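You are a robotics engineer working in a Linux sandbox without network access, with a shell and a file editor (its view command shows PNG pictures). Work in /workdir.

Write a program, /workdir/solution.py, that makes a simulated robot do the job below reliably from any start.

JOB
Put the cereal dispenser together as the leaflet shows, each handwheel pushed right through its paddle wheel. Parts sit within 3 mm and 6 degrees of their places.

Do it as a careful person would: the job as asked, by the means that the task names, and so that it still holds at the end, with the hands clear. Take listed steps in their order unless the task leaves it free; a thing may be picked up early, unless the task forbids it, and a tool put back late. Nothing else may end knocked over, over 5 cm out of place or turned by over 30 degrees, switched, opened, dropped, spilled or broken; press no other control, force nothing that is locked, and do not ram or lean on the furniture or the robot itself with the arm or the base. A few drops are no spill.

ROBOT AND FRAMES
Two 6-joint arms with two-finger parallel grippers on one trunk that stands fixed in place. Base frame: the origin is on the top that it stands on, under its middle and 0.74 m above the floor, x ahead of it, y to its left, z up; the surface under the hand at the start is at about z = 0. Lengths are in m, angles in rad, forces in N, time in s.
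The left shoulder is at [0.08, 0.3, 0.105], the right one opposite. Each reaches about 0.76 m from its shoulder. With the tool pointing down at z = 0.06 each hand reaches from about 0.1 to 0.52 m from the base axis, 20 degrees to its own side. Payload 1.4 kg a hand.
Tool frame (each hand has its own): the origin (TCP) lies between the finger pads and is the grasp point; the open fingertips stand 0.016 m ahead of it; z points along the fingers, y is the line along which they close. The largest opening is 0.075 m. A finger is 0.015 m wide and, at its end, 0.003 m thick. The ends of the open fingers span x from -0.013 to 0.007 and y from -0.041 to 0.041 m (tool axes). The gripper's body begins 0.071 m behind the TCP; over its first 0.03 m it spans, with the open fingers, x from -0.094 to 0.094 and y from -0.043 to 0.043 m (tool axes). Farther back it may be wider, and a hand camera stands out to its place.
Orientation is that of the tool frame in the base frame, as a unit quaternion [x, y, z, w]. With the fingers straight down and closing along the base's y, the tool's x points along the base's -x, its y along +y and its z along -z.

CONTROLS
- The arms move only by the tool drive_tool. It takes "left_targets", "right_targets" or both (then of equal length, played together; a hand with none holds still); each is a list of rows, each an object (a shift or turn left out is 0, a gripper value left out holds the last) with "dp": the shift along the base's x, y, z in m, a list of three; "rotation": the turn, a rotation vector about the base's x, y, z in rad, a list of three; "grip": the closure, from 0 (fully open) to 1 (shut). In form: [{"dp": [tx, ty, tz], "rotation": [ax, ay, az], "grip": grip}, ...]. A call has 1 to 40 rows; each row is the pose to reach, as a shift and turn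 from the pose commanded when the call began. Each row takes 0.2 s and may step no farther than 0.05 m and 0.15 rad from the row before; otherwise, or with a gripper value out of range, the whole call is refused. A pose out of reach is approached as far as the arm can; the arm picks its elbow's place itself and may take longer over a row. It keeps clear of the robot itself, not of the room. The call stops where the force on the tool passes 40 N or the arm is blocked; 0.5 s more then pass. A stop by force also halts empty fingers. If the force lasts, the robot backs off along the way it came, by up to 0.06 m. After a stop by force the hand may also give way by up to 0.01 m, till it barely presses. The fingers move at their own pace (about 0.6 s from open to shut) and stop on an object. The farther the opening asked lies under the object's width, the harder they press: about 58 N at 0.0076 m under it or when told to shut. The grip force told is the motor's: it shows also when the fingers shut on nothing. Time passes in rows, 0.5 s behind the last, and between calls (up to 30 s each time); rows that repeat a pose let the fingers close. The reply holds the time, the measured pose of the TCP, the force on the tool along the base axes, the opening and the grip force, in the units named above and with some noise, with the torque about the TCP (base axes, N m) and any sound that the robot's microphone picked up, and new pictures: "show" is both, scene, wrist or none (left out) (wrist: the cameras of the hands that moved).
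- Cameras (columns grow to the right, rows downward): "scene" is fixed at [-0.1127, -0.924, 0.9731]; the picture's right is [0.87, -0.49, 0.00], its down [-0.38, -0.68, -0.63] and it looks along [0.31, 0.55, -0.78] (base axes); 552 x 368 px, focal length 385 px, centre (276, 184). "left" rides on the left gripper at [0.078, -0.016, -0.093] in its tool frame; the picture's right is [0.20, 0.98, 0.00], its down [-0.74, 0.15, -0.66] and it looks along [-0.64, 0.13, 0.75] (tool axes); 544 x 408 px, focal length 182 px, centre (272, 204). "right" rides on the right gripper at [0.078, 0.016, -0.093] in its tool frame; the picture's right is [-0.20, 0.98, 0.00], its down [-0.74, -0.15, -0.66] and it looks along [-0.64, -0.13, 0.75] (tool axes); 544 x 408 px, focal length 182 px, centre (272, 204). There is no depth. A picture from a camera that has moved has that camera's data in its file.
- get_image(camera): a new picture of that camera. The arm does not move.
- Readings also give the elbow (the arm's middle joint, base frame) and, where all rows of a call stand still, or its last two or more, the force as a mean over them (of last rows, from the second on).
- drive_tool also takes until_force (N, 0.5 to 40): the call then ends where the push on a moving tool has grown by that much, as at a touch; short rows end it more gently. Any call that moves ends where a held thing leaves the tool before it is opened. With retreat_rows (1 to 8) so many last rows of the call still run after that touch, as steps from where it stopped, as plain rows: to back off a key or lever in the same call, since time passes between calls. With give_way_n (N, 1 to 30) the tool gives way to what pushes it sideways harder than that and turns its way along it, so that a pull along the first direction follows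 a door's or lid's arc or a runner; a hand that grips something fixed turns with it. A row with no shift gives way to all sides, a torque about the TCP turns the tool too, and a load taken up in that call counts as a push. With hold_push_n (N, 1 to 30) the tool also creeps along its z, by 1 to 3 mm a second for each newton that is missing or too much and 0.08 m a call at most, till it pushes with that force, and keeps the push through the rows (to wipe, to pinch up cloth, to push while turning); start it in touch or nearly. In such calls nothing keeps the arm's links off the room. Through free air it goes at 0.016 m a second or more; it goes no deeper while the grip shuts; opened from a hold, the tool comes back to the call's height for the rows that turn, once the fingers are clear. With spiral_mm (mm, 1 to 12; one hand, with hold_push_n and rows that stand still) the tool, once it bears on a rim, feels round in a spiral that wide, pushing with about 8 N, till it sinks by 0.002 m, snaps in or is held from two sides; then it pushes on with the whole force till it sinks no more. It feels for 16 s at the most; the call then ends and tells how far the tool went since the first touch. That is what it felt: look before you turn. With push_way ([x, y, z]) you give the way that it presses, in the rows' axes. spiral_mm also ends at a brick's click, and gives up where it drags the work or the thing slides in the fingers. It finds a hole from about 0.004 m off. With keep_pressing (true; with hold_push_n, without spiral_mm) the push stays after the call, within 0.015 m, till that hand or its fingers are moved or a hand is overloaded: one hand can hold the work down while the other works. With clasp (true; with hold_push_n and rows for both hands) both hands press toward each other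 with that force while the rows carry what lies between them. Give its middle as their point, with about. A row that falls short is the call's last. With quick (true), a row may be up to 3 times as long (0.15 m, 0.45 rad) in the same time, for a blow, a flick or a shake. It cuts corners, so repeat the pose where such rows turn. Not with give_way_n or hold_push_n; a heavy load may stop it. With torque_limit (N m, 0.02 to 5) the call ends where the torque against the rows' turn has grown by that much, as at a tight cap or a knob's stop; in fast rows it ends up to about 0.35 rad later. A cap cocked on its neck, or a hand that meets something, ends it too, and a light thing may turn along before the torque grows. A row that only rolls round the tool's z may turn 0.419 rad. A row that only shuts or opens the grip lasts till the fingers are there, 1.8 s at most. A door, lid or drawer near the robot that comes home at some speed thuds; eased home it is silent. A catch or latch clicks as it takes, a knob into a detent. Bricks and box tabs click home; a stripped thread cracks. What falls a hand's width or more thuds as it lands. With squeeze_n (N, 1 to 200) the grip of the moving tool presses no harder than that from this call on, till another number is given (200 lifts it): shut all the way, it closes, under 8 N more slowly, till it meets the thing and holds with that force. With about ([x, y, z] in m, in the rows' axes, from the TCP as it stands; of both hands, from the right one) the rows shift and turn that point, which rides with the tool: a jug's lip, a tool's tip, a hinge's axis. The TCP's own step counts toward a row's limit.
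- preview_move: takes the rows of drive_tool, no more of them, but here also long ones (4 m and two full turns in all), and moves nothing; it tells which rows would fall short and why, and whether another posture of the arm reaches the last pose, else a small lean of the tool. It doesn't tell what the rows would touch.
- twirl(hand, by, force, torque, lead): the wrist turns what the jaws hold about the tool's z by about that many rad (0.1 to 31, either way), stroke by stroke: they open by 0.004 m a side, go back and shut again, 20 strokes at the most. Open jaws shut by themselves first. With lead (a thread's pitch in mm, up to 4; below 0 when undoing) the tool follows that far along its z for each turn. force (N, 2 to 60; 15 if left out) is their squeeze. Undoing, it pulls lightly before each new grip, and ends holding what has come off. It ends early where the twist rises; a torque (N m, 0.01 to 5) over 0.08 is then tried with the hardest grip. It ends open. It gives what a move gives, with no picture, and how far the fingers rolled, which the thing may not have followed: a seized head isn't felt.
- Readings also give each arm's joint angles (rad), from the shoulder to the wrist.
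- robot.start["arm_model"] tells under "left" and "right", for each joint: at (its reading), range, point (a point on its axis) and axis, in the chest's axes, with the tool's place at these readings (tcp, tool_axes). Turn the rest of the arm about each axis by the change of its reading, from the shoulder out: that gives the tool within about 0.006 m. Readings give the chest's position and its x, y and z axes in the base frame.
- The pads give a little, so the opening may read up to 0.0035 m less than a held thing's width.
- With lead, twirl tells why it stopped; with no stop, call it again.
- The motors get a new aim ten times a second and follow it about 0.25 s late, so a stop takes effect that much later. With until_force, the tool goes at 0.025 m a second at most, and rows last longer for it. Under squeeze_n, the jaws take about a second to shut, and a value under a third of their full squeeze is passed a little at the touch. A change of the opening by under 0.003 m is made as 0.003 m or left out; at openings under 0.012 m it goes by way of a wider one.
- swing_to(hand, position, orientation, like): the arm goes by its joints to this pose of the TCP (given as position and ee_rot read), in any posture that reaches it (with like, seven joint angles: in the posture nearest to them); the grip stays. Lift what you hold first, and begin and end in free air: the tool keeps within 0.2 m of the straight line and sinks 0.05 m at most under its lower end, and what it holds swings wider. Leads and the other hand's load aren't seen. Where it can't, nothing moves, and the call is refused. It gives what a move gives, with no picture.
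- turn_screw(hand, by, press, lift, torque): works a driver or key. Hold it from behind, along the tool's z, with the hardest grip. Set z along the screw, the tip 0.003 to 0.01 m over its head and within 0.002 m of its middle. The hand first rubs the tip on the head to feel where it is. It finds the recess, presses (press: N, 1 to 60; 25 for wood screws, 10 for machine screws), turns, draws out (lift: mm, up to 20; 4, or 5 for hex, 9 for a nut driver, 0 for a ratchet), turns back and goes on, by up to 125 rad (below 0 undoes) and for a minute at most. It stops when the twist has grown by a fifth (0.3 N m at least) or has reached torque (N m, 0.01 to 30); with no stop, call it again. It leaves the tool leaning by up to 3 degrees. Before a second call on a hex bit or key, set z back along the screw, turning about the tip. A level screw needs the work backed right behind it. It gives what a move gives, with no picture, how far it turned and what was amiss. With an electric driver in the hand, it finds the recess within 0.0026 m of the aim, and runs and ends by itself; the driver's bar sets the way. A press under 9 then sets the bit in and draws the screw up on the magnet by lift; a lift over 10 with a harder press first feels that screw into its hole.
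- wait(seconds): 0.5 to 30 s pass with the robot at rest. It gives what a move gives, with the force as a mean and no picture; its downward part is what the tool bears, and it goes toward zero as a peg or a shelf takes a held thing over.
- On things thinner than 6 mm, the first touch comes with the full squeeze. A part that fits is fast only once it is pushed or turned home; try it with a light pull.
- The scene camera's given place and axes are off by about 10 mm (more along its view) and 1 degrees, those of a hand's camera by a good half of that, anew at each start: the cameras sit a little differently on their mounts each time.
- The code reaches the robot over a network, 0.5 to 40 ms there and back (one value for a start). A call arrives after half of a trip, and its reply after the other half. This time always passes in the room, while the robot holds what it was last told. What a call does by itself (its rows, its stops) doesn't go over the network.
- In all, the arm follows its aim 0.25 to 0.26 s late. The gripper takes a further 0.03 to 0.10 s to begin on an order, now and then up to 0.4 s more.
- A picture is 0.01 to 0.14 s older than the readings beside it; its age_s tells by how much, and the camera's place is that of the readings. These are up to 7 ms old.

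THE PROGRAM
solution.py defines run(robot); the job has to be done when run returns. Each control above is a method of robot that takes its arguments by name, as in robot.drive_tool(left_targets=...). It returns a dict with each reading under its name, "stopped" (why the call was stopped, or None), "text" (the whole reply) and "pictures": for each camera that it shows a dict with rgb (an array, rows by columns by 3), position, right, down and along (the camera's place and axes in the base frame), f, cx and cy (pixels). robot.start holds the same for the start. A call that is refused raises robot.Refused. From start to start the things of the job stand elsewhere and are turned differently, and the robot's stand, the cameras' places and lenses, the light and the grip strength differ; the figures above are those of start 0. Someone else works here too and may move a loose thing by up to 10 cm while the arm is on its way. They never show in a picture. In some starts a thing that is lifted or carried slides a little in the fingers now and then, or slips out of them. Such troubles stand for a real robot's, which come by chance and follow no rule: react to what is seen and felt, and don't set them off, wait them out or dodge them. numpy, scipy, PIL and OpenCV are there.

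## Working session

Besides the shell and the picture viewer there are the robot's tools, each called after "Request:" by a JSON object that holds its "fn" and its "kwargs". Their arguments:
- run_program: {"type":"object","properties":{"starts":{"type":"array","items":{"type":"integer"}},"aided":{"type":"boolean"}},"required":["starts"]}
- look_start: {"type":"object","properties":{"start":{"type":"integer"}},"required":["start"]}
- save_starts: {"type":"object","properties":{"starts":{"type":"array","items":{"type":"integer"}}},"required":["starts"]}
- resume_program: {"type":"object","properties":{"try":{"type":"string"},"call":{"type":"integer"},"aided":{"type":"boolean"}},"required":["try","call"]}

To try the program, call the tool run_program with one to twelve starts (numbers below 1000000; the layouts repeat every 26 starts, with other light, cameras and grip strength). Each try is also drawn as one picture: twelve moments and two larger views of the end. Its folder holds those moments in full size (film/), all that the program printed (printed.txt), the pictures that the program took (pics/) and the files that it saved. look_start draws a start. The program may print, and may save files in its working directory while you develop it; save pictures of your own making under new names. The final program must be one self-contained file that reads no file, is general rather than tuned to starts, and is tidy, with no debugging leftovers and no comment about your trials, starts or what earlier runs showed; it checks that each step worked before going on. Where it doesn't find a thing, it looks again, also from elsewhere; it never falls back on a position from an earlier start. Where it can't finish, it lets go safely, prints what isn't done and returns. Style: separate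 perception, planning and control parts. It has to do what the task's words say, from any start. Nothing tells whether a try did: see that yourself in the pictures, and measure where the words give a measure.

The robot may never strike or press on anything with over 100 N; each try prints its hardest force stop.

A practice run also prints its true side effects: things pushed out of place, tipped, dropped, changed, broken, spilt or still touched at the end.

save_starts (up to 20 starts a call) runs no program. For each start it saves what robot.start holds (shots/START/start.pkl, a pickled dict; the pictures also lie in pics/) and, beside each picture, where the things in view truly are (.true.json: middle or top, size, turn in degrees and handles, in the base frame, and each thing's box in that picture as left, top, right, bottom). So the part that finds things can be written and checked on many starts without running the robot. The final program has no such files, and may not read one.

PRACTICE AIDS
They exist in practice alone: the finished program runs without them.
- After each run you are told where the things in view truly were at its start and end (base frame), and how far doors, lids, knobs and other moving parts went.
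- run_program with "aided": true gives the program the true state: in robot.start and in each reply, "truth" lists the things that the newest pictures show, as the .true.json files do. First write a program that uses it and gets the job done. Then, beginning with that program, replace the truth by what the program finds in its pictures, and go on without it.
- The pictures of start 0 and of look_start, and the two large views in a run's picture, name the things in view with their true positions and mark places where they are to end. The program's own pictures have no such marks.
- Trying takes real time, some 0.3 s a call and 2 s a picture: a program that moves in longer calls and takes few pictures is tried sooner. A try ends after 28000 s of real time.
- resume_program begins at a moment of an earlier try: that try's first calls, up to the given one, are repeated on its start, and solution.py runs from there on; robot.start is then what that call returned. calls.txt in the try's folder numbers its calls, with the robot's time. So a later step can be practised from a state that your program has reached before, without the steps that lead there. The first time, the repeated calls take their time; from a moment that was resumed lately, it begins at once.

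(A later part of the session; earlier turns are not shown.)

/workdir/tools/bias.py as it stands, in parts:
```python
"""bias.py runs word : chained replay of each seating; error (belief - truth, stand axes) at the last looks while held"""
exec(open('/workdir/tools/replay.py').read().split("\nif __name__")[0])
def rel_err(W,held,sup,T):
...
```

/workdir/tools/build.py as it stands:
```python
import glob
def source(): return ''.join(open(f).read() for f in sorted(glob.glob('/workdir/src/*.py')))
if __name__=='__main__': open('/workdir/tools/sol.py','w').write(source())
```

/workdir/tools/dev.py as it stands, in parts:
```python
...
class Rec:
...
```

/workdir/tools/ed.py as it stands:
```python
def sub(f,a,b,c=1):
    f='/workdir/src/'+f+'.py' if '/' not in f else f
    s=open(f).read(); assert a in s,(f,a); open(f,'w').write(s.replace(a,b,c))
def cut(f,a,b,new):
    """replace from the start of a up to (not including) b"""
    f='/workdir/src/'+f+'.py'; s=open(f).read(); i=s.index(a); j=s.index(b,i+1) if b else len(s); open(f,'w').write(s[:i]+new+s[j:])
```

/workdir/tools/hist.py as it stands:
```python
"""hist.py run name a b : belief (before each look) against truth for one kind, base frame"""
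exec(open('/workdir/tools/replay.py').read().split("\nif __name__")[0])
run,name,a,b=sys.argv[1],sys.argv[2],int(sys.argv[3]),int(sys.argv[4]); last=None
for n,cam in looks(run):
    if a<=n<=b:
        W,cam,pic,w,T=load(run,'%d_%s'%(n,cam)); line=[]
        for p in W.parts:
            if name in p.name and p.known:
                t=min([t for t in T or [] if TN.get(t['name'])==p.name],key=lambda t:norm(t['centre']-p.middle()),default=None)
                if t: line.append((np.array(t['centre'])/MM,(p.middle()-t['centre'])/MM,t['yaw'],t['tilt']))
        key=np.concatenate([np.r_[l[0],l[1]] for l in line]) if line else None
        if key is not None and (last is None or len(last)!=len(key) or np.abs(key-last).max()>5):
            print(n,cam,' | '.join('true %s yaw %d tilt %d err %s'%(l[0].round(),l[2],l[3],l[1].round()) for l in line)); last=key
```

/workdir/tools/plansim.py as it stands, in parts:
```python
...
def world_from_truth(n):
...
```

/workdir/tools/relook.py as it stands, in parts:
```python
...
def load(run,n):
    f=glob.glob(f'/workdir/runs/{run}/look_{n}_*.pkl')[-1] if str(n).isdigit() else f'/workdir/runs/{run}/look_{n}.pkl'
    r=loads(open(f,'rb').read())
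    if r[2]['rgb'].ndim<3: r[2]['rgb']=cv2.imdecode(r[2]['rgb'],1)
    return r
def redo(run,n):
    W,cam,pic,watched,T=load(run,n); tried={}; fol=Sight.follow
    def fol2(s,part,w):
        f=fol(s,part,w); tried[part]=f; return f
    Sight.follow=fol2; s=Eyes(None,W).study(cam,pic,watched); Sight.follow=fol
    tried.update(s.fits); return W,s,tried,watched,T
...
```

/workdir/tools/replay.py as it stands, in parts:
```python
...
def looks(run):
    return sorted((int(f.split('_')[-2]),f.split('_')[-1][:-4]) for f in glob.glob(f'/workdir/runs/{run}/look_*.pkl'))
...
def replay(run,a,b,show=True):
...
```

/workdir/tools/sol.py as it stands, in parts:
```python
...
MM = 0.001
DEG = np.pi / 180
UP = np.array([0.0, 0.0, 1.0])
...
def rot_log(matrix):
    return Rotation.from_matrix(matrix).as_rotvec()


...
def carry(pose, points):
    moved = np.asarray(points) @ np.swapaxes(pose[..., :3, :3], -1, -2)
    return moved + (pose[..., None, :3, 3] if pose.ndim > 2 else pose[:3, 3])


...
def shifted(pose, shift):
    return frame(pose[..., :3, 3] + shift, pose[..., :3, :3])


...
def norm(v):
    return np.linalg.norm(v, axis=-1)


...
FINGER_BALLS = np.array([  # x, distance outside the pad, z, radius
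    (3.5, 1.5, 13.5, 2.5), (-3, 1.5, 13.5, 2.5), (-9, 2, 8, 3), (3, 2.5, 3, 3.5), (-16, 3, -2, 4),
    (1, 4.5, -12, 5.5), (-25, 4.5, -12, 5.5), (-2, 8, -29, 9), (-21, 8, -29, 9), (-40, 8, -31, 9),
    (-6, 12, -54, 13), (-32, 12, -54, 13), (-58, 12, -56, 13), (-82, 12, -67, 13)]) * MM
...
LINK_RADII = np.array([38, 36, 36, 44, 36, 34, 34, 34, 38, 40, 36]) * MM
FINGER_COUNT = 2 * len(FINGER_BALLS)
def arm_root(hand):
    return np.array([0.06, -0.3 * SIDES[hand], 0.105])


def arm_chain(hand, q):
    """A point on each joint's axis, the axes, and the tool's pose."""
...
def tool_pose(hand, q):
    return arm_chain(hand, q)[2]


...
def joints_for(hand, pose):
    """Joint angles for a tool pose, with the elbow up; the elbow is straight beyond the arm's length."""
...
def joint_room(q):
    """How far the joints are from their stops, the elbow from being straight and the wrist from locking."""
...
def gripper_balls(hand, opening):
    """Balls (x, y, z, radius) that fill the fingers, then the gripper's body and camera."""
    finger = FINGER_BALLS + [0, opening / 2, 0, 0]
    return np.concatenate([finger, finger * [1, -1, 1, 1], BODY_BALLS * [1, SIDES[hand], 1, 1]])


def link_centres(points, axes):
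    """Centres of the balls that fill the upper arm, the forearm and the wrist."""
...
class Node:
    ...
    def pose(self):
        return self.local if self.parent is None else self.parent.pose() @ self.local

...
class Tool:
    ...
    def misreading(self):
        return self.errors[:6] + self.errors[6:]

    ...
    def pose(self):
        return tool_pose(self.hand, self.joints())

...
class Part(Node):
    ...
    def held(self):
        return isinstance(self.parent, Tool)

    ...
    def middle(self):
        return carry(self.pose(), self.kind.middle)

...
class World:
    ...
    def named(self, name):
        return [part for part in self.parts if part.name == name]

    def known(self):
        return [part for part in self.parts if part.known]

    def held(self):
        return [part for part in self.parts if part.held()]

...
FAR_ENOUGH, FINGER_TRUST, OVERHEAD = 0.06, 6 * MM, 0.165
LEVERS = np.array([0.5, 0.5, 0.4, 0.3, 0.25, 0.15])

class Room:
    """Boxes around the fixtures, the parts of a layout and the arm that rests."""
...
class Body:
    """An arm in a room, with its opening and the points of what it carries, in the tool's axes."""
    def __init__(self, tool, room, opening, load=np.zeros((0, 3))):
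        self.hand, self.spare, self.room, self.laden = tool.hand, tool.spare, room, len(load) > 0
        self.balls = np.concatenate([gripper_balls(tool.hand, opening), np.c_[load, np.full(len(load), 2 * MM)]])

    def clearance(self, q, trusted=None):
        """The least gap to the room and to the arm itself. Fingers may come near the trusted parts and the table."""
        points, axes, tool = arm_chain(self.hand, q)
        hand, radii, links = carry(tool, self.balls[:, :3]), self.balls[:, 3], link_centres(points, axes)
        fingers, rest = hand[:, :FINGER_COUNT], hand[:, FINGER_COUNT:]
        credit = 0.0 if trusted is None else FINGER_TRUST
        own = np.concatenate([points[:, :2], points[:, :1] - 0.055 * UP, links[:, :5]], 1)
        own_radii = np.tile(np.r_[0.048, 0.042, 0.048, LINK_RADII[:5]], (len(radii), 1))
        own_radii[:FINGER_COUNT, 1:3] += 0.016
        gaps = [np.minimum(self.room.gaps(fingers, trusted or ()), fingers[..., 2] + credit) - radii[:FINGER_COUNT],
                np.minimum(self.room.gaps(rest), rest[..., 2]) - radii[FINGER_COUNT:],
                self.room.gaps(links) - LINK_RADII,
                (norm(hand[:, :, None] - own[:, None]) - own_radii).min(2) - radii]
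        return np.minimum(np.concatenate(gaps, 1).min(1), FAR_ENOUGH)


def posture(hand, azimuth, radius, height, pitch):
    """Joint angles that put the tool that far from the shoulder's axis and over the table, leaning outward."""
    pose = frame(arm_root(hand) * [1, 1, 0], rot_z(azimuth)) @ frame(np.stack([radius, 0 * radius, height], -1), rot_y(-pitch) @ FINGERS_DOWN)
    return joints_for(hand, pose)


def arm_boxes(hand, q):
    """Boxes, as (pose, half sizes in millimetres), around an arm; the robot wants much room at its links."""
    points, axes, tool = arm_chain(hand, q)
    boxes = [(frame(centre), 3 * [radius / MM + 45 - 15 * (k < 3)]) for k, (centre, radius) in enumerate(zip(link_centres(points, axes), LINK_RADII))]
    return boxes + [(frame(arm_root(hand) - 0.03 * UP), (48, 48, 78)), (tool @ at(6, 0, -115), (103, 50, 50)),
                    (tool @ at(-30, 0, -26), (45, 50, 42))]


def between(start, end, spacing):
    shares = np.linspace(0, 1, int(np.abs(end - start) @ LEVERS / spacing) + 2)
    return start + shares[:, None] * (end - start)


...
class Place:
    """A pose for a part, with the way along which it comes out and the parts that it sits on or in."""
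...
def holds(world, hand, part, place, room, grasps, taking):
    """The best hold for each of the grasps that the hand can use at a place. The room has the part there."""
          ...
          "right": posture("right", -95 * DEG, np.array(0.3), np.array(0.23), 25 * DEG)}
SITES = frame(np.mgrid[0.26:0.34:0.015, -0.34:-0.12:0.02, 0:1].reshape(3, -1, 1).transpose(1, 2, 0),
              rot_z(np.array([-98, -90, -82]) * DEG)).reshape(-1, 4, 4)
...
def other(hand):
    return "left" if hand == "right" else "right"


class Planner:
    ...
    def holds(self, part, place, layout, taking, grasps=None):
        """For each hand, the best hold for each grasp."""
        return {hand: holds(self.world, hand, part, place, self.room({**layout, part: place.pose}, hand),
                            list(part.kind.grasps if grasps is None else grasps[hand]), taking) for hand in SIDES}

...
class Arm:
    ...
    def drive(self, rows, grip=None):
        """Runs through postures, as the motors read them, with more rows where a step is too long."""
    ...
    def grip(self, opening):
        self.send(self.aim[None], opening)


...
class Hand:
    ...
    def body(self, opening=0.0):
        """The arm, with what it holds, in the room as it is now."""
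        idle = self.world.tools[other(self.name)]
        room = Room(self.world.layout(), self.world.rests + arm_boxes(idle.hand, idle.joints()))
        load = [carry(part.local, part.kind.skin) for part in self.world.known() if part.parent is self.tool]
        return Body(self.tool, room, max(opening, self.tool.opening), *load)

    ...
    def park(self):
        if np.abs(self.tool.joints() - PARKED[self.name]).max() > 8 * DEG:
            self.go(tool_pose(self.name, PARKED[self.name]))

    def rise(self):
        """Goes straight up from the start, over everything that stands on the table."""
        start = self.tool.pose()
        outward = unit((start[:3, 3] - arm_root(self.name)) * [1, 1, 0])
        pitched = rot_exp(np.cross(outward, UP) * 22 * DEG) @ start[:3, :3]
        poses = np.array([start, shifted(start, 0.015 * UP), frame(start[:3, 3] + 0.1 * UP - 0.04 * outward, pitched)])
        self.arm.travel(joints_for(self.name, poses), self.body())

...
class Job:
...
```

```bash
cd /workdir && export OMP_NUM_THREADS=1 OPENBLAS_NUM_THREADS=1 && cat > /tmp/e.py <<'E'
exec(open('/workdir/tools/ed.py').read())
sub('k_plan','np.mgrid[0.26:0.34:0.015, -0.34:-0.12:0.02, 0:1]','np.mgrid[0.28:0.345:0.015, -0.34:-0.11:0.02, 0:1]')
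E
python3 /tmp/e.py; python3 tools/build.py; (timeout 560 python3 tools/plansim.py 0 1 2 3 5 6 7 8 9 10 11 12 13 > /tmp/p1 2>&1 & timeout 560 python3 tools/plansim.py 14 15 16 17 18 19 20 21 22 23 24 25 > /tmp/p2 2>&1; wait); cat /tmp/p1 /tmp/p2
```

```text
0 (0.27,-0.31,-90): st>(31,-34)R0 trR3 br>(16,14)L8 brR3 chR0 chR1 pwR2 pwR2 ohL1 ghR1 hoR1 ho>(12,-64)R4 hoR1 olR3 glR3 14s
1 (0.26,-0.20,-81): st>(29,-18)R0 trR1 br>(10,9)L9 brR3 chR2 chR0 pwR3 pwR1 ohL1 ghR2 hoR2 hoR2 olR3 glR2 15s
2 (0.22,-0.21,-90): br>(30,30)L8 ho>(10,12)R5 st>(28,-12)R0 trR1 brL3 chR2 ch>(22,-38)R1 chR0 pw>(12,-12)L3 pwR2 pwR2 oh>(28,26)L3 ohL0 ghR2 hoR1 hoR1 olL3 glR3 19s
3 (0.24,-0.20,-84): pw>(16,-46)R2[8s] ho>(44,-72)R5 st>(29,-16)R0 trR1 ol>(12,-9)L6 br>(34,15)L8 brR3 chR1 chR0 pwR2 pwR1 ohL1 ghR1 hoR1 hoR1 olR3 glR3 24s
5 (0.24,-0.31,-87): br>(16,14)L8 ch>(10,-58)R1 st>(31,-34)R0 trR2 brR3 chR0 chR0 pwR2 pwR1 ohL1 ghR1 hoR1 hoR2 olR3 glR3 12s
6 (0.27,-0.30,-99): st>(31,-32)R0 trR4 br>(16,14)L8 brR4 chR0 chR0 pw>(16,-4)R2 pwR1 pwR2 ohL1 ghR2 hoR1 hoR2 olR3 glR3 14s
7 (0.19,-0.20,-91): ho>(10,-50)R3 st>(28,-18)R0 trR1 ch>(44,-36)R2 br>(12,2)L7 brR2 chR0 chR1 pwR2 pwR1 ohL1 ghR5 hoR2 hoR1 olR3 glR3 17s
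8 (0.23,-0.20,-80): ho>(42,-70)R3 st>(31,-20)R0 trR1 ch>(44,-40)R2 br>(12,-2)L7 brR2 chR0 chR0 pwR2 pwR1 ohL1 ghR2 hoR1 hoR1 olR3 glR3 17s
9 (0.28,-0.30,-83): ho>(10,9)R4 st>(32,-30)R0 trR2 brR10 chR0 chR1 pwR1 pwR2 oh>(18,-8)R2 ohL0 ghR1 hoR1 hoR2 olR3 glR3 14s
10 incomplete ['chute', 'paddle wheel']
11 incomplete ['paddle wheel']
12 (0.28,-0.20,-81): trR1 ho>(16,-68)R4 br>(40,-8)L9 brR3 chR1 ch>(10,-56)R2 chR0 pwR3 pwR2 ohL1 ghR3 hoR1 hoR1 olR3 glR3 12s
13 (0.27,-0.20,-77): trR1 br>(12,9)L9 brR3 chR2 chR3 pw>(14,2)L2 pwR1 pwR2 ohL2 ghR3 hoR1 hoR1 olR3 glR2 13s
14 (0.26,-0.30,-97): ch>(10,-50)R1 st>(31,-32)R0 trR3 br>(16,14)L9 brR4 chR0 chR0 pwR2 pw>(20,-54)R4 pwR1 ohL1 ghR2 hoR1 hoR2 olR3 glR3 12s
15 (0.24,-0.30,-87): ho>(10,9)R5 st>(32,-24)R0 trR2 brR9 chR1 chR0 pwR2 pwR1 oh>(20,-4)L2 ohL0 ghR1 hoR1 hoR1 olR3 glR3 15s
16 (0.23,-0.29,-86): br>(16,14)L8 ho>(10,-62)R4 ho>(44,-56)R5 st>(32,-30)R0 trR3 brR3 chR2 chR1 pw>(20,-4)R2 pwR1 pw>(22,-52)R2 pwR1 ohL1 ho>(14,-4)R3 ghR1 hoR1 hoR1 olR3 glR3 17s
17 (0.24,-0.30,-94): ch>(10,-50)R1 st>(32,-28)R0 trR1 br>(16,14)L8 brR3 chR0 chR0 pwR2 pwR1 ohL1 ghR2 hoR2 hoR1 olR3 glR3 15s
18 (0.20,-0.20,-98): ho>(10,-68)R4 st>(29,-22)R0 trR1 br>(12,2)L7 brR2 chR1 ch>(22,-44)R1 chR0 pwR2 pwR2 ohL1 ghR2 hoR1 hoR5 olR3 glR2 16s
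19 (0.22,-0.19,-88): ho>(10,-50)R5 st>(31,-16)R0 trR1 br>(14,-12)L8 brR2 chR0 chR0 pwR3 pwR1 ohL1 ghR4 hoR2 hoR1 olR3 glR3 15s
20 incomplete ['chute']
21 (0.24,-0.20,-85): ch>(24,-44)R2 ol>(40,-68)R6 br>(32,12)L7 st>(29,-16)R0 trR1 brR3 chR1 chR0 pwR2 pwR1 ohL1 ghR1 hoL2 hoR1 olR3 glR3 14s
22 (0.20,-0.19,-87): ho>(10,-68)R4 st>(29,-18)R0 trR1 br>(12,-2)L7 brR2 chL2 ch>(10,-50)R1 chR0 pwR2 pwR1 ohL1 ghR2 hoR1 hoR1 olR3 glR3 16s
23 (0.20,-0.20,-84): ho>(16,-68)R4 ho>(10,-50)R4 st>(31,-20)R0 trR2 br>(12,9)L8 brR3 chR0 ch>(12,-12)R2 chR0 pw>(14,-2)R2 pwR1 pw>(22,-42)R3 pwR1 ohL1 gh>(22,-44)R4 ghR1 hoR2 hoR1 olR3 glR3 21s
24 (0.28,-0.20,-84): trR1 ch>(10,-62)R3 br>(12,-2)L8 brR2 chR0 chR2 pwR2 pwR1 ohL1 ghR3 hoR2 hoR1 olR3 glR3 13s
25 (0.28,-0.30,-80): st>(32,-30)R0 trR2 br>(12,14)L8 brR3 chR1 STUCK at chute 13s
```

```bash
cd /workdir && export OMP_NUM_THREADS=1 OPENBLAS_NUM_THREADS=1 && cat > /tmp/a.py <<'E'
exec(open('/workdir/tools/plansim.py').read().split("if __name__")[0])
for n in range(26):
    if n==4: continue
    W=world_from_truth(n); out=''
    for p in W.known():
        if p.name in('stand',): continue
        best=[]
        for h in SIDES:
            f=holds(W,h,p,Place(p.pose()),Room({p:p.pose()},W.rests+arm_boxes(other(h),PARKED[other(h)])),p.kind.grasps,True)
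            best+=[(x.cost,h[0],len(f)) for x in f.values()]
        b=min(best,default=(99,'-',0))
        if b[0]>2: out+=' %s(%.0f,%.0f,%.0f) %.1f%s n%d'%(p.name,*(p.pose()[:2,3]*1000),np.degrees(np.arctan2(p.pose()[1,0],p.pose()[0,0])),*b)
    print(n,out)
E
python3 /tmp/a.py
```

```text
0 
1 
2 
3 
5 
6 
7 
8 
9 
10 
11 
12 
13 
14 
15 
16 
17 
18 
19 
20 
21 
22 
23 
24 
25  chute(146,-367,-87) 99.0- n0
```

```bash
cd /workdir && export OMP_NUM_THREADS=1 OPENBLAS_NUM_THREADS=1 && cat > /tmp/a.py <<'E'
exec(open('/workdir/tools/plansim.py').read().split("if __name__")[0])
W=world_from_truth(25); p=min(W.named('chute'),key=lambda p:p.pose()[1,3]); h='right'
room=Room({p:p.pose()},W.rests+arm_boxes(other(h),PARKED[other(h)])); body=Body(W.tools[h],room,.075)
for i,g in enumerate(p.kind.grasps):
  for s in p.kind.symmetries:
    t=p.pose()@s@g.pose; out=[]
    for sh in (0*UP,.025*UP,.035*UP,-.035*t[:3,2]):
        q=joints_for(h,shifted(t,sh)); pts,ax,tool=arm_chain(h,q); B=body.balls; c=carry(tool,B[:,:3]); L=link_centres(pts,ax)
        own=np.concatenate([pts[:2],pts[:1]-.055*UP,L[:5]]); rad=np.tile(np.r_[0.048, 0.042, 0.048, LINK_RADII[:5]], (len(B), 1)); rad[:FINGER_COUNT,1:3]+=.016
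        G=norm(c[:,None]-own)-rad-B[:,3:]; a,b=np.unravel_index(G.argmin(),G.shape)
        out.append('%.0f/%.2f(%d,%d)'%(body.clearance(q[None],(p,))[0]/MM,joint_room(q),a,b))
    if joint_room(joints_for(h,t))>0: print(i,(joints_for(h,t)/DEG).round(),*out)
E
python3 /tmp/a.py; grep -h "short by" -A3 runs/027_start11/log.txt | grep TEXT | head -3 | cut -c1-600;  grep -h TEXT runs/027_start7/log.txt | head -3 | cut -c1-600
```

```text
0 [-64.   1. 131.  75.  79.  20.] 11/0.22(14,2) 5/0.11(17,1) 1/0.07(14,1) 17/0.08(14,1)
0 [ 36. -32. 154.  76. 115. -53.] -40/0.20(12,1) -55/0.09(12,1) -53/0.04(12,1) -48/0.06(12,1)
1 [-61.  -9. 135.  72.  81.  24.] 8/0.27(21,1) 3/0.16(19,1) 1/0.12(17,1) 12/0.13(17,1)
1 [ 22. -41. 152.  77. 109. -70.] -52/0.17(12,1) -52/0.09(12,1) -44/0.05(12,1) -44/0.05(12,1)
2 [-57. -19. 138.  70.  85.  29.] 2/0.31(21,1) 0/0.20(19,1) -0/0.16(19,1) 5/0.17(19,1)
2 [  4. -46. 149.  77. 100. -89.] -57/0.15(12,1) -42/0.10(12,1) -33/0.07(12,1) -36/0.06(9,1)
3 [-51. -29. 141.  68.  90.  36.] -7/0.34(24,1) -5/0.24(21,1) -3/0.20(19,1) -3/0.20(19,1)
3 [ -16.  -44.  147.   78.   90. -109.] -52/0.16(12,1) -34/0.08(9,1) -29/0.05(9,1) -29/0.05(9,1)
4 [-42. -38. 144.  68.  97.  44.] -15/0.27(24,1) -10/0.26(21,1) -7/0.22(21,1) -12/0.21(21,1)
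5 [-29. -46. 146.  69. 107.  56.] -23/0.20(24,1) -13/0.20(21,1) -11/0.20(21,1) -21/0.17(21,1)
6 [-12. -48. 148.  72. 119.  73.] -29/0.16(24,1) -19/0.16(24,1) -13/0.15(24,1) -26/0.07(21,1)
7 [  8. -44. 149.  80. 130.  97.] -32/0.15(24,1) -24/0.05(24,1) -18/0.01(24,1) -35/-0.08(24,1)
8 [-16.   3. 130.  76.  99. -17.] 1/0.21(42,3) 9/0.10(0,1) 5/0.06(0,1) 15/0.08(42,4)
8 [-117.  -38.  156.   78.   64.   56.] -42/0.15(26,1) -59/0.05(26,1) -56/0.01(26,1) -62/0.01(26,1)
9 [-18.  -7. 133.  73.  97. -20.] -2/0.27(42,3) 7/0.16(42,3) 6/0.11(3,1) 14/0.13(42,3)
9 [-101.  -47.  153.   79.   71.   75.] -54/0.12(26,1) -53/0.06(26,1) -45/0.03(26,1) -50/0.01(26,1)
10 [-22. -18. 137.  70.  94. -24.] -1/0.31(42,3) 4/0.20(42,3) 5/0.16(3,1) 9/0.17(42,3)
10 [-79. -50. 150.  78.  80.  98.] -58/0.11(26,1) -43/0.08(26,1) -33/0.05(26,1) -35/0.04(26,1)
11 [-27. -28. 141.  68.  90. -30.] 1/0.35(10,1) 2/0.25(7,1) 2/0.21(5,1) 2/0.21(5,1)
12 [-34. -38. 144.  67.  84. -37.] -9/0.27(10,1) -4/0.27(7,1) -1/0.24(7,1) -7/0.22(7,1)
13 [-45. -47. 146.  67.  75. -47.] -17/0.19(10,1) -8/0.19(10,1) -6/0.19(7,1) -16/0.17(7,1)
14 [-63. -52. 149.  70.  63. -62.] -23/0.13(10,1) -14/0.13(10,1) -8/0.13(10,1) -22/0.10(7,1)
15 [-84. -50. 150.  78.  50. -87.] -26/0.11(10,1) -19/0.09(10,1) -13/0.06(10,1) -31/-0.08(10,1)
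369   731   TEXT None right hand out of reach, approached as far as the arm can: row 6 (row 6: the arm would meet the robot's body; short by 0.009 m and 0.052 rad) | stops so far: 6, the hardest at 42 N
373   737   TEXT None right hand out of reach, approached as far as the arm can: row 4 (row 4: the arm would meet the robot's body; short by 0.009 m and 0.035 rad) | stops so far: 6, the hardest at 42 N
377   744   TEXT None right hand out of reach, approached as far as the arm can: row 6 (row 6: the arm would meet the robot's body; short by 0.013 m and 0.07 rad) | stops so far: 6, the hardest at 42 N
292   554   TEXT None left hand out of reach, approached as far as the arm can: row 6 (row 6: the arm would meet the robot's body; short by 0.01 m and 0.035 rad)
```

```bash
cd /workdir && cat > solution.py <<'E'
exec(open('/workdir/tools/dev.py').read())
def own_gap(h,q,op):
    pts,ax,tool=arm_chain(h,q); B=gripper_balls(h,op); c=carry(tool,B[:,:3]); L=link_centres(pts,ax)
    own=np.concatenate([pts[:2],pts[:1]-.055*UP,L[:5]]); rad=np.tile(np.r_[0.048, 0.042, 0.048, LINK_RADII[:5]], (len(B), 1)); rad[:FINGER_COUNT,1:3]+=.016
    return (norm(c[:,None]-own)-rad-B[:,3:]).min(), (c[:,2]-B[:,3]).min()
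def run(robot):
    global REC
    REC=Rec(robot); job=Job(REC); out=[]; rng=np.random.default_rng(1)
    for h in job.hands.values(): h.rise()
    for h in job.hands.values(): h.park()
    h='right'; A=job.hands[h].arm; t0=time.time()
    q0=posture(h,-30*DEG,np.array(.25),np.array(.2),20*DEG); A.drive(between(A.aim,q0,.03)); base=tool_pose(h,A.aim)
    for op in (.075,.03):
      A.grip(op); n=0
      while n<(450 if op>.05 else 200):
        az=rng.uniform(-100,100)*DEG
        q=posture(h,az,np.array(rng.uniform(.04,.2)),np.array(rng.uniform(.015,.2)),rng.uniform(-45,30)*DEG); q[4]+=rng.normal()*.3; q[5]=rng.uniform(-2,2)
        g,z=own_gap(h,q,op)
        if joint_room(q)<.04 or not -.02<g<.03 or z<.002: continue
        safe=posture(h,az,np.array(.27),np.array(.12),0*DEG); safe[5]=q[5]
        path=np.concatenate([np.linspace(q0,safe,5)[1:],np.linspace(safe,q,4)[1:]])
        if min(own_gap(h,x,op)[0] for x in path[:-1])<max(g,0)+.01: continue
        rows=[{"dp":(p[:3,3]-base[:3,3]).tolist(),"rotation":rot_log(p[:3,:3]@base[:3,:3].T).tolist()} for p in tool_pose(h,path)]
        r=robot.preview_move(right_targets=rows); n+=1; out.append((op,q,g,r['text']))
        if n<5: print(g,list(r),r['text'][:400])
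    print(time.time()-t0); pickle.dump(out,open('probe.pkl','wb'))
E
```

```text
(no output)
```

Request:
{"fn": "run_program", "kwargs": {"starts": [25], "aided": true}}

```text
start 25: the program ran to its end; ended at 31 s after 657 calls; force stops 0; side effects: none; picture: runs/029_start25/film.png
truly, at the start (base frame, m): dispenser stand middle [0.278, -0.298, 0.065], turned -80.0 degrees; crumb tray middle [0.226, -0.789, 0.01], turned 25.0 degrees; dispenser bridge middle [0.313, 0.207, 0.006], turned -10.0 degrees; dispenser chute middle [0.193, -0.093, 0.033], turned -123.0 degrees; paddle wheel middle [0.201, -0.001, 0.019], turned -100.0 degrees; orange handwheel middle [0.217, 0.062, 0.017], turned -90.0 degrees; cereal hopper middle [0.359, -0.078, 0.065], turned -99.0 degrees; orange hopper lid middle [0.353, 0.071, 0.016], turned -95.0 degrees; dispenser chute middle [0.146, -0.367, 0.033], turned -87.0 degrees; paddle wheel middle [0.13, -0.58, 0.019], turned -54.0 degrees; green handwheel middle [0.217, -0.662, 0.017], turned -90.0 degrees; cereal hopper middle [0.319, -0.521, 0.065], turned -96.0 degrees; green hopper lid middle [0.417, -0.656, 0.016], turned -115.0 degrees; dispenser leaflet middle [0.613, 0.073, 0.133], turned -90.0 degrees; card deck middle [0.585, 0.62, 0.01], turned -83.0 degrees
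truly, at the end (base frame, m): dispenser stand middle [0.278, -0.298, 0.065], turned -80.0 degrees; crumb tray middle [0.226, -0.789, 0.01], turned 25.0 degrees; dispenser bridge middle [0.313, 0.207, 0.006], turned -10.0 degrees; dispenser chute middle [0.193, -0.093, 0.033], turned -123.0 degrees; orange handwheel middle [0.217, 0.062, 0.017], turned -90.0 degrees; cereal hopper middle [0.359, -0.078, 0.065], turned -99.0 degrees; orange hopper lid middle [0.353, 0.071, 0.016], turned -95.0 degrees; dispenser chute middle [0.146, -0.367, 0.033], turned -87.0 degrees; paddle wheel middle [0.13, -0.58, 0.019], turned -54.0 degrees; green handwheel middle [0.217, -0.662, 0.017], turned -90.0 degrees; cereal hopper middle [0.319, -0.521, 0.065], turned -96.0 degrees; green hopper lid middle [0.417, -0.656, 0.016], turned -115.0 degrees
-0.003634144399302812 ['stopped', 'text', 'right hand would fall short', 'truth', 'pictures'] right hand would fall short: row 7 (row 7: the arm would meet the robot's body; short by 0.008 m and 0.035 rad; no clear posture reaches the last pose from here; it does with the tool turned by [-0.052, 0.244, -0.087] rad about the base axes)
0.01308904685508791 ['stopped', 'text', 'every row is in reach', 'truth', 'pictures'] every row is in reach
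0.0020410017412871156 ['stopped', 'text', 'every row is in reach', 'truth', 'pictures'] every row is in reach
-0.0045397422173960224 ['stopped', 'text', 'right hand would fall short', 'truth', 'pictures'] right hand would fall short: row 4, 5, 6, 7 (row 4: the arm would meet the robot's body; short by 0.065 m and 0.122 rad; no clear posture reaches the last pose from here)
0.016505362607525838 ['stopped', 'text', 'every row is in reach', 'truth', 'pictures'] every row is in reach
0.009732514175668935 ['stopped', 'text', 'every row is in reach', 'truth', 'pictures'] every row is in reach
0.014056652911935516 ['stopped', 'text', 'every row is in reach', 'truth', 'pictures'] every row is in reach
0.029321664801557984 ['stopped', 'text', 'every row is in reach', 'truth', 'pictures'] every row is in reach
62.004486322402954
```

```bash
cd /workdir && export OMP_NUM_THREADS=1 OPENBLAS_NUM_THREADS=1 && cat > /tmp/a.py <<'E'
exec(open('/workdir/tools/dev.py').read())
import re,collections
D=pickle.load(open('runs/029_start25/probe.pkl','rb')); h='right'; X=[]
why=collections.Counter()
for op,q,g,t in D:
    ok='every row' in t
    if not ok:
        m=re.match(r'.*short: row ([\d, ]+) \(row \d: ([^;]*);',t); why[(m[1],m[2])]+=1
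        if m[1] not in('7','6, 7'): continue
    X.append((op,q,g,ok))
print(why)
for lo in range(-20,30,5):
    s=[x[3] for x in X if lo<=x[2]/MM<lo+5]; print(lo,len(s),'%.2f'%np.mean(s))
# per own ball and hand group: least gap among ok
G=[];Y=np.array([x[3] for x in X])
for op,q,g,ok in X:
    pts,ax,tool=arm_chain(h,q); B=gripper_balls(h,op); c=carry(tool,B[:,:3]); L=link_centres(pts,ax)
    own=np.concatenate([pts[:2],pts[:1]-.055*UP,L[:5]]); G.append((norm(c[:,None]-own)-B[:,3:])/MM)
G=np.array(G); n=len(FINGER_BALLS)
groups={'tip':[i+k*n for i in range(5) for k in (0,1)],'mid':[i+k*n for i in range(5,10) for k in (0,1)],'root':[i+k*n for i in range(10,14) for k in (0,1)],'body':list(range(28,37)),'motor':[37,38],'arm':[39,40,41],'cam':[42]}
for k,i in groups.items(): print(k,np.sort(G[Y][:,i].min(1),0)[0].round(),np.sort(G[Y][:,i].min(1),0)[3].round())
pickle.dump((X,G,Y,groups),open('/tmp/G.pkl','wb'))
for x,g in zip(X,G):
    if not x[3] and x[2]>.008: print((x[1]/DEG).round(),x[0],round(x[2]/MM),(tool_pose(h,x[1])[:3,3]/MM).round(),np.unravel_index((g-[48,58,60,38,36,36,44,36]).argmin(),g.shape)[0],g.min(0).round()[:4])
E
python3 /tmp/a.py 2>&1 | head -60
```

```text
Counter({('7', "the arm would meet the robot's body"): 165, ('4, 5, 6, 7', "the arm would meet the robot's body"): 21, ('4, 5, 6, 7', 'joint 6 at its end (1 is at the shoulder)'): 21, ('6, 7', "the arm would meet the robot's body"): 5, ('5, 6, 7', "the arm would meet the robot's body"): 5, ('4, 5, 7', "the arm would meet the robot's body"): 1, ('4, 5', "the arm would meet the robot's body"): 1, ('4, 5', 'joint 6 at its end (1 is at the shoulder)'): 1, ('4, 7', "the arm would meet the robot's body"): 1})
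-20 54 0.02
-15 57 0.23
-10 50 0.56
-5 59 0.64
0 50 0.86
5 65 0.88
10 69 0.88
15 66 0.95
20 63 0.97
25 66 0.97
tip [ 62.  46.  56. 101. 156. 212. 272. 287.] [ 70.  53.  68. 105. 158. 214. 275. 296.]
mid [ 61.  42.  70.  81. 133. 186. 244. 256.] [ 62.  45.  78.  84. 134. 188. 249. 264.]
root [ 61.  44.  79.  66. 110. 161. 219. 219.] [ 64.  48.  84.  70. 113. 165. 223. 231.]
body [ 60.  42.  87.  71. 109. 160. 215. 214.] [ 64.  47.  91.  79. 117. 165. 216. 216.]
motor [ 84.  68. 117. 103. 135. 175. 221. 198.] [ 89.  73. 121. 107. 140. 177. 222. 200.]
arm [ 54.  46.  92.  53.  69. 110. 160. 165.] [ 69.  61.  97.  61.  77. 113. 165. 171.]
cam [ 42.  37.  70.  25.  30.  75. 129. 144.] [ 51.  42.  76.  26.  40.  77. 135. 152.]
[ 49.  -7. 139.  65.  69.  50.] 0.075 16 [  70. -151.   48.] 24 [ 92.  74.  99. 116.]
[ 83. -12. 129.  81. 106. 104.] 0.075 23 [  81. -154.   71.] 22 [101.  81. 105. 100.]
[ 68.   4. 125.  83. 104.  16.] 0.075 14 [ 126. -211.   81.] 42 [110.  92. 100.  52.]
[ 88.  -0. 133.  61. 108.  -7.] 0.075 10 [ 120. -163.   32.] 42 [ 68.  52. 104.  49.]
[-78. -16. 138.  63. 100.  47.] 0.075 22 [  92. -433.   41.] 24 [100.  80. 104. 122.]
[-89.  -0. 129.  85. 110. 114.] 0.075 12 [  44. -425.   49.] 22 [90. 70. 83. 86.]
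[ 58. -39. 149.  57.  59.  18.] 0.075 11 [  35. -155.   68.] 28 [77. 65. 93. 69.]
[ 80. -25. 134.  78. 107. 103.] 0.075 10 [  93. -163.   77.] 22 [ 87.  68. 100.  98.]
[-88.  17. 123.  78.  94. -12.] 0.075 11 [  45. -419.   45.] 42 [115.  99.  99.  49.]
[ 74. -52. 154.  49.  83.  34.] 0.075 16 [  56. -147.   51.] 28 [ 80.  62.  95. 108.]
[ 81. -22. 146.  50.  84.  46.] 0.075 30 [  37. -143.   24.] 24 [107.  88. 104. 137.]
[-80.   2. 142.  66.  61.  47.] 0.075 8 [ 182. -372.   43.] 24 [ 82.  66.  83. 107.]
[ 86.   2. 131.  65.  90.  14.] 0.075 29 [  61. -163.   32.] 42 [ 92.  76. 124.  67.]
[ 37.   2. 137.  79.  85.  73.] 0.03 10 [  93. -205.   46.] 22 [86. 68. 77. 92.]
[ 48.  -6. 139.  74.  77.  59.] 0.03 14 [  64. -184.   53.] 24 [90. 72. 91. 93.]
[-74. -16. 137.  76. 116.  81.] 0.03 14 [  59. -416.   54.] 24 [91. 72. 97. 99.]
[ 43.   8. 139.  74.  74.  78.] 0.03 19 [  65. -176.   34.] 26 [ 95.  77.  88. 104.]
[-76.   7. 139.  76.  76.  67.] 0.03 9 [ 154. -350.   42.] 25 [86. 67. 77. 91.]
```

```bash
cd /workdir && export OMP_NUM_THREADS=1 OPENBLAS_NUM_THREADS=1 && cat > /tmp/a.py <<'E'
exec(open('/workdir/tools/dev.py').read())
from scipy.optimize import minimize
X,G,Y,groups=pickle.load(open('/tmp/G.pkl','rb')); h='right'
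C=[];R=[];S=[];LL=[]
for op,q,g,ok in X:
    pts,ax,tool=arm_chain(h,q); B=gripper_balls(h,op); C.append(carry(tool,B[:,:3])/MM); R.append(B[:,3]/MM); S.append(pts[1]/MM); LL.append(link_centres(pts,ax)[:5]/MM)
C,R,S,LL=map(np.array,(C,R,S,LL)); root=arm_root(h)/MM
grp=np.zeros(43,int)
for k,i in enumerate(groups.values()): grp[i]=k
def gaps(p):
    add=np.r_[0,p[:6]][grp]+R
    sh=norm(C-S[:,None])-p[6]
    d=np.maximum(np.abs(C-root*[1,1,0]-[p[7],0,0])-[p[8],p[9],p[10]],0); base=norm(d)-p[11]
    link=(norm(C[:,:,None]-LL[:,None])-LINK_RADII[:5]/MM).min(2)-p[12]
    return np.stack([(sh-add).min(1),(base-add).min(1),(link-add).min(1)],1)
def loss(p): g=gaps(p).min(1); return np.logaddexp(0,-np.where(Y,g,-g)/2.5).sum()+.002*np.sum(p[:6]**2)
best=None
for p0 in ([0,0,0,0,0,0,50,0,5,60,40,30,-5],[0,0,0,0,0,0,50,0,30,90,10,10,-5],[0,0,0,0,0,0,50,0,0,0,60,50,-5]):
    r=minimize(loss,p0,method='Powell'); g=gaps(r.x); print(round(r.fun),r.x.round(),'wrong',np.sum((g.min(1)>0)!=Y),'fail with gap>6',np.sum((g.min(1)>6)&~Y),'ok with gap<-6',np.sum((g.min(1)<-6)&Y),np.bincount(g[~Y].argmin(1)))
    if best is None or r.fun<best.fun: best=r
g=gaps(best.x)
for x,gg in zip(X,g):
    if not x[3] and gg.min()>6: print((x[1]/DEG).round(),x[0],(tool_pose(h,x[1])[:3,3]/MM).round(),gg.round())
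E
timeout 500 python3 /tmp/a.py 2>&1 | head -40
```

```text
103 [ -9.   1. -12.  -0.   1.  -6.  49.   5.   9.  85.  40.  28.  -4.] wrong 43 fail with gap>6 5 ok with gap<-6 1 [92 57 21]
99 [ -4.   1. -12.  -0.   1.  -6.  48.   7.  22. 103.  56.   7.  -4.] wrong 40 fail with gap>6 5 ok with gap<-6 1 [91 58 21]
105 [ -0.   4. -10.  -0.   4.  -3.  46.   4. -13.  66.  18.  59.  -7.] wrong 43 fail with gap>6 5 ok with gap<-6 2 [92 58 20]
[-29. -48. 154.  64.  49.  43.] 0.075 [ 189. -221.   89.] [ 8. 38. 66.]
[ 88.  -0. 133.  61. 108.  -7.] 0.075 [ 120. -163.   32.] [ 9. 12. 21.]
[ 86.   2. 131.  65.  90.  14.] 0.075 [  61. -163.   32.] [34.  8. 39.]
[ 87. -37. 144.  65. 104. -24.] 0.03 [ 122. -197.   68.] [12.  6. 12.]
[-24. -29. 135.  67.  85. -20.] 0.03 [ 182. -357.   85.] [ 9. 82.  8.]
```

```bash
cd /workdir && export OMP_NUM_THREADS=1 OPENBLAS_NUM_THREADS=1 && cat > /tmp/e.py <<'E'
exec(open('/workdir/tools/ed.py').read())
cut('j_room','        self.hand, self.spare, self.room, self.laden','def posture','''        self.hand, self.spare, self.room, self.laden = tool.hand, tool.spare, room, len(load) > 0
        self.misreading = tool.misreading()
        self.balls = np.concatenate([gripper_balls(tool.hand, opening), np.c_[load, np.full(len(load), 2 * MM)]])

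    def own_gaps(self, q):
        """The gaps from the hand to the arm's own shoulder, links and foot; the robot goes by its readings for these."""
        points, axes, tool = arm_chain(self.hand, q - self.misreading)
        hand, own = carry(tool, self.balls[:, :3]), np.concatenate([points[:, 1:2], link_centres(points, axes)[:, :5]], 1)
        foot = norm(np.maximum(np.abs(hand - (arm_root(self.hand) + FOOT_OFFSET) * [1, 1, 0]) - FOOT_HALF, 0))
        return np.minimum((norm(hand[:, :, None] - own[:, None]) - OWN_RADII).min(2), foot) - self.balls[:, 3]

    def clearance(self, q, trusted=None):
        """The least gap to the room and to the arm itself. Fingers may come near the trusted parts and the table."""
        points, axes, tool = arm_chain(self.hand, q)
        hand, radii = carry(tool, self.balls[:, :3]), self.balls[:, 3]
        fingers, rest = hand[:, :FINGER_COUNT], hand[:, FINGER_COUNT:]
        credit = 0.0 if trusted is None else FINGER_TRUST
        gaps = [np.minimum(self.room.gaps(fingers, trusted or ()), fingers[..., 2] + credit) - radii[:FINGER_COUNT],
                np.minimum(self.room.gaps(rest), rest[..., 2]) - radii[FINGER_COUNT:],
                self.room.gaps(link_centres(points, axes)) - LINK_RADII, self.own_gaps(q)]
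        return np.minimum(np.concatenate(gaps, 1).min(1), FAR_ENOUGH)


''')
sub('j_room','LEVERS = ','FOOT_OFFSET, FOOT_HALF = np.array([0.007, 0, 0]), np.array([0.029, 0.109, 0.062])\nOWN_RADII = np.r_[0.047, LINK_RADII[:5] - 4 * MM]\nLEVERS = ')
E
python3 /tmp/e.py; python3 tools/build.py; (timeout 560 python3 tools/plansim.py 0 1 2 3 5 6 7 8 9 12 13 > /tmp/p1 2>&1 & timeout 560 python3 tools/plansim.py 25 14 15 16 17 18 19 21 22 23 24 > /tmp/p2 2>&1; wait); cat /tmp/p1 /tmp/p2
```

```text
0 (0.27,-0.31,-90): st>(31,-34)R0 trR3 br>(16,14)L8 brR3 chR0 chR1 pwR2 pwR2 ohL1 ghR1 hoR1 ho>(12,-64)R4 hoR1 olR3 glR3 14s
1 (0.26,-0.20,-81): st>(29,-18)R0 trR1 br>(10,9)L9 brR3 chR2 chR0 pwR3 pwR1 ohL1 ghR2 hoR2 hoR2 olR3 glR2 15s
2 (0.22,-0.21,-90): br>(30,30)L8 ho>(10,12)R5 st>(28,-12)R0 trR1 brL3 chR2 ch>(22,-38)R1 chR0 pw>(12,-12)L3 pwR2 pwR2 oh>(22,28)L3 ohL0 ghR2 hoR1 hoR1 olL3 glR3 19s
3 (0.24,-0.20,-84): pw>(16,-46)R2[8s] ho>(44,-72)R5 st>(29,-16)R0 trR1 ol>(12,-12)L6 br>(34,15)L8 brR3 chR1 chR0 pwR2 pwR1 ohL1 ghR1 hoR1 hoR1 olR3 glR3 24s
5 (0.24,-0.31,-87): br>(16,14)L8 ch>(10,-58)R1 st>(31,-34)R0 trR2 brR3 chR0 chR0 pwR2 pwR2 ohL1 ghR1 hoR1 hoR2 olR3 glR3 12s
6 (0.27,-0.30,-99): st>(31,-30)R0 trR4 br>(16,14)L8 brR3 chR0 chR0 pw>(16,-4)R2 pwR1 pwR2 ohL1 ghR2 hoR1 hoR2 olR3 glR3 15s
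7 (0.19,-0.20,-91): ho>(10,-50)R3 st>(28,-18)R0 trR1 ch>(44,-36)R2 br>(12,2)L7 brR2 chR0 chR4 pwR2 pwR1 ohL1 ghR5 hoR2 hoR1 olR3 glR3 18s
8 (0.23,-0.20,-80): ho>(42,-70)R3 st>(31,-20)R0 trR1 ch>(44,-40)R2 br>(12,-2)L7 brR2 chR0 chR0 pwR2 pwR1 ohL1 ghR2 hoR1 hoR1 olR3 glR3 18s
9 (0.28,-0.30,-83): ho>(10,9)R4 st>(32,-30)R0 trR2 brR10 chR0 chR1 pwR1 pwR2 oh>(18,-8)R2 ohL0 ghR1 hoR1 hoR2 olR3 glR3 15s
12 (0.28,-0.20,-81): trR1 ho>(16,-68)R4 br>(40,-8)L9 brR3 chR1 ch>(44,-32)R3 chR0 pwR3 pwR2 ohL1 ghR3 hoR1 hoR1 olR3 glR3 13s
13 (0.27,-0.20,-77): trR1 br>(12,9)L9 brR3 chR2 ch>(10,-62)R2 chR0 pw>(14,2)L2 pwR1 pwR2 ohL2 ghR3 hoR1 hoR1 olR3 glR2 14s
25 (0.28,-0.30,-80): st>(32,-30)R0 trR2 br>(12,14)L8 brR3 chR1 ch>(18,-46)R2 chR0 pwR1 pwR2 ohL1 ghR1 hoR1 hoR1 olR3 glR2 15s
14 (0.26,-0.30,-97): ch>(10,-50)R1 st>(31,-30)R0 trR3 br>(16,14)L8 brR3 chR0 chR0 pwR2 pwR2 ohL1 ghR2 hoR1 hoR2 olR3 glR3 12s
15 (0.24,-0.30,-87): ho>(10,9)R5 st>(32,-24)R0 trR2 brR9 chR1 chR0 pwR2 pwR1 oh>(20,-4)L2 ohL0 ghR1 hoR1 hoR1 olR3 glR3 15s
16 (0.23,-0.29,-86): br>(16,14)L8 ho>(10,-62)R4 ho>(44,-56)R5 st>(32,-30)R0 trR3 brR3 chR2 chR1 pw>(20,-4)R2 pwR1 pw>(22,-52)R2 pwR1 ohL1 ho>(14,-4)R3 ghR1 hoR1 hoR1 olR3 glR3 18s
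17 (0.24,-0.30,-94): ch>(10,-50)R1 st>(32,-28)R0 trR1 br>(16,14)L8 brR3 chR0 chR0 pwR2 pwR1 ohL1 ghR2 hoR2 hoR1 olR3 glR3 15s
18 (0.20,-0.20,-98): ho>(10,-68)R4 st>(29,-22)R0 trR1 br>(12,2)L7 brR2 chR1 ch>(22,-44)R1 chR0 pwR2 pwR3 ohL1 ghR2 hoR1 hoR5 olR3 glR2 16s
19 (0.22,-0.19,-88): ho>(10,-50)R5 st>(31,-16)R0 trR1 br>(14,-12)L8 brR2 chR0 chR0 pwR3 pwR1 ohL1 ghR4 hoR2 hoR1 olR3 glR3 16s
21 (0.24,-0.20,-85): ch>(24,-44)R2 ol>(40,-68)R6 br>(32,12)L7 st>(29,-16)R0 trR1 brR3 chR1 chR0 pwR2 pwR1 ohL1 ghR1 hoL2 hoR1 olR3 glR3 15s
22 (0.20,-0.19,-87): ho>(10,-68)R4 st>(29,-18)R0 trR1 br>(12,-2)L7 brR2 chL2 chR2 pwR2 pwR1 ohL1 ghR2 hoR1 hoR1 olR3 glR3 16s
23 (0.20,-0.20,-84): ho>(16,-68)R4 ho>(10,-50)R4 st>(31,-20)R0 trR2 br>(12,9)L8 brR3 chR0 ch>(12,-12)R2 chR0 pw>(14,-2)R2 pwR1 pw>(22,-42)R3 pwR1 ohL1 gh>(22,-44)R4 ghR1 hoR2 hoR1 olR3 glR3 21s
24 (0.28,-0.20,-84): trR1 ch>(10,-62)R3 br>(12,-2)L8 brR2 chR0 chR4 pwR2 ho>(26,-68)R3 pwR2 ohL1 ghR3 hoR2 hoR1 olR3 glR3 14s
```

```bash
cd /workdir && export OMP_NUM_THREADS=1 OPENBLAS_NUM_THREADS=1 && X="CHECKPOINT|glide|misfit" N=22 tools/lg 027_start11 100 122; cat > /tmp/a.py <<'E'
exec(open('/workdir/tools/replay.py').read().split("\nif __name__")[0])
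for run,a,b in (('027_start11',100,125),('027_start2',98,120)):
  for n,cam in looks(run):
    if a<=n<=b:
        t0=time.time(); W,s,tried,watched,T=redo(run,'%d_%s'%(n,cam)); p=W.named('tray')[0]; t=[t for t in T if 'tray' in t['name']]
        if p in tried and t: print(run,n,cam,'w' if p in watched else '', 'held' if p.held() else '', p in s.fits,'%.2f/%d'%(tried[p].support,tried[p].size),len(tried[p].unproven),((p.middle()-t[0]['centre'])/MM).round(),'%.1fs'%(time.time()-t0))
PICK=lambda w:w[:1]
replay('027_start5',299,345)
E
python3 /tmp/a.py
```

```text
/workdir/runs/027_start11
114 202 look right st 0.44/461
116 205 grip 30 -> 30.0
118 209 look right st 0.54/481
118 209 DONE stand T [ 0. 0. 65.] yaw 0 tilt 0 z [0.0, 0.13] bel [-0. -0. 2.] st [0.3, -0.184]
118 209 MOVE tray right 1.3 seat [-66. 18. 106. 51. 81. -66.] [ 32. -4. 126. 51. 80. -60.] plan 5s
120 218 look right tr 0.52/227
122 222 look right tr 0.40/284
027_start11 114 right   False 0.00/0 0 [27.  3. -1.] 0.3s
027_start11 118 right   True 0.46/16 0 [27.  3. -1.] 0.2s
027_start11 120 right w  True 0.58/229 0 [27.  4. -1.] 0.2s
027_start11 122 right w  True 0.68/343 0 [29.  2. -1.] 0.6s
027_start2 102 right w  True 0.67/173 0 [ 9. -1. -0.] 0.6s
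027_start2 104 right w  True 0.65/181 0 [ 9. -2. -0.] 0.2s
027_start2 105 scene   True 0.72/62 0 [-12.  -3.  -0.] 0.3s
027_start2 107 right w  True 0.54/343 0 [-48. -21.  -0.] 0.6s
027_start2 109 right w  True 0.53/335 0 [-48. -23.  -1.] 0.5s
027_start2 114 right w held True 0.59/273 0 [-46. -21.   1.] 0.6s
027_start2 116 scene  held False 0.39/35 1 [ 11. -15.  -4.] 0.1s
027_start2 117 right w held True 0.51/268 0 [ 11. -56.  -7.] 0.7s
027_start2 119 right w held True 0.43/196 0 [  7.   7. -28.] 0.5s
299 err [ 0.3  1.1 -0.4] br 0.35/49 tr 0.59/30 ch 0.45/52 pawh 0.57/21 st 0.46/157 orha 0.57/140
304 err [ 0.6 -0.1  0.7] br 0.58/64 tr 0.77/67 ch 0.70/80 pawh 0.63/17 ch 0.40/24 pawh 0.50/21 st 0.33/182 orha 0.41/141
308 err [ 0.8 -0.2  0.5] br 0.58/64 tr 0.82/67 ch 0.64/83 pawh 0.60/23 ch 0.44/21 st 0.42/155 orha 0.41/140
312 err [0.9 0.  0.2] br 0.56/57 tr 0.77/65 ch 0.70/109 pawh 0.66/17 ch 0.37/24 pawh 0.53/21 st 0.33/185 orha 0.42/140
314 err [ 2.  -0.7  0.1] br 0.70/55 tr 0.94/29 pawh 0.35/37 ch 0.43/27 pawh 0.47/14 orha 0.43/129
318 err [ 1.  -0.5 -0.1] br 0.64/64 tr 0.80/43 ch 0.65/103 pawh 0.48/16 st 0.42/142 orha 0.43/135
322 err [1.  0.1 0.3] br 0.64/63 tr 0.90/64 ch 0.43/21 st 0.44/149 orha 0.42/140
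326 err [1.5 0.1 0.7] br 0.61/58 tr 0.94/39 ch 0.46/22 st 0.43/147 orha 0.42/140
330 err [ 1.2 -0.6  0.1] br 0.65/66 tr 0.95/41 ch 0.46/21 st 0.45/146 orha 0.42/140
334 err [ 2.2 -0.7  0.2] br 0.67/60 tr 0.86/33 pawh 0.33/40 orha 0.44/127
336 err [1.6 0.9 0.8] br 0.58/426 orha 0.46/24
341 err [-0.5  1.   3.3] br 0.63/71 tr 0.92/35 ch 0.65/71 st 0.39/126 orha 0.40/129
344 err [ 1.2 -1.6 -0.2] br 0.55/61 tr 0.85/65 ch 0.60/80 pawh 0.41/27 ch 0.45/21 st 0.44/144 orha 0.41/140
```

```bash
cd /workdir && export OMP_NUM_THREADS=1 OPENBLAS_NUM_THREADS=1 && python3 tools/relook.py 027_start11 120,122 && cp view/a.png view/b.png && python3 tools/relook.py 027_start2 104,107 && python3 -c "
from PIL import Image
a=Image.open('view/b.png');b=Image.open('view/a.png');c=Image.new('RGB',(a.width,a.height+b.height));c.paste(a,(0,0));c.paste(b,(0,a.height));c.save('view/a.png')"; python3 tools/hist.py 027_start11 tray 0 125 | tail -12
```

```text
120 ch 0.61/139 grli 0.63/155 grha 0.69/61 pawh 0.52/175 ho 0.52/415 st 0.34/52 ho 0.56/22 tr 0.58/229
122 ch 0.58/26 grha 0.66/64 grli 0.55/137 pawh 0.52/227 ho 0.42/221 st 0.39/43 ho 0.52/15 tr 0.68/343
104 grli 0.59/84 grha 0.54/96 pawh 0.55/155 st 0.45/74 ho 0.57/228 tr 0.65/181
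107 grli 0.39/60 grha 0.61/50 pawh 0.53/282 !st 0.19/128 ho 0.50/169 tr 0.54/343
0 left true [ 162. -656.   10.] yaw -2 tilt 0 err [12.  4. -0.]
0 right true [ 162. -656.   10.] yaw -2 tilt 0 err [ 1.  2. -0.]
4 left true [ 162. -656.   10.] yaw -2 tilt 0 err [15.  2. -0.]
9 right true [ 162. -656.   10.] yaw -2 tilt 0 err [ 9.  2. -0.]
11 right true [ 162. -656.   10.] yaw -2 tilt 0 err [23.  3. -0.]
122 right true [ 106. -652.   10.] yaw -1 tilt 0 err [83. -1. -1.]
```

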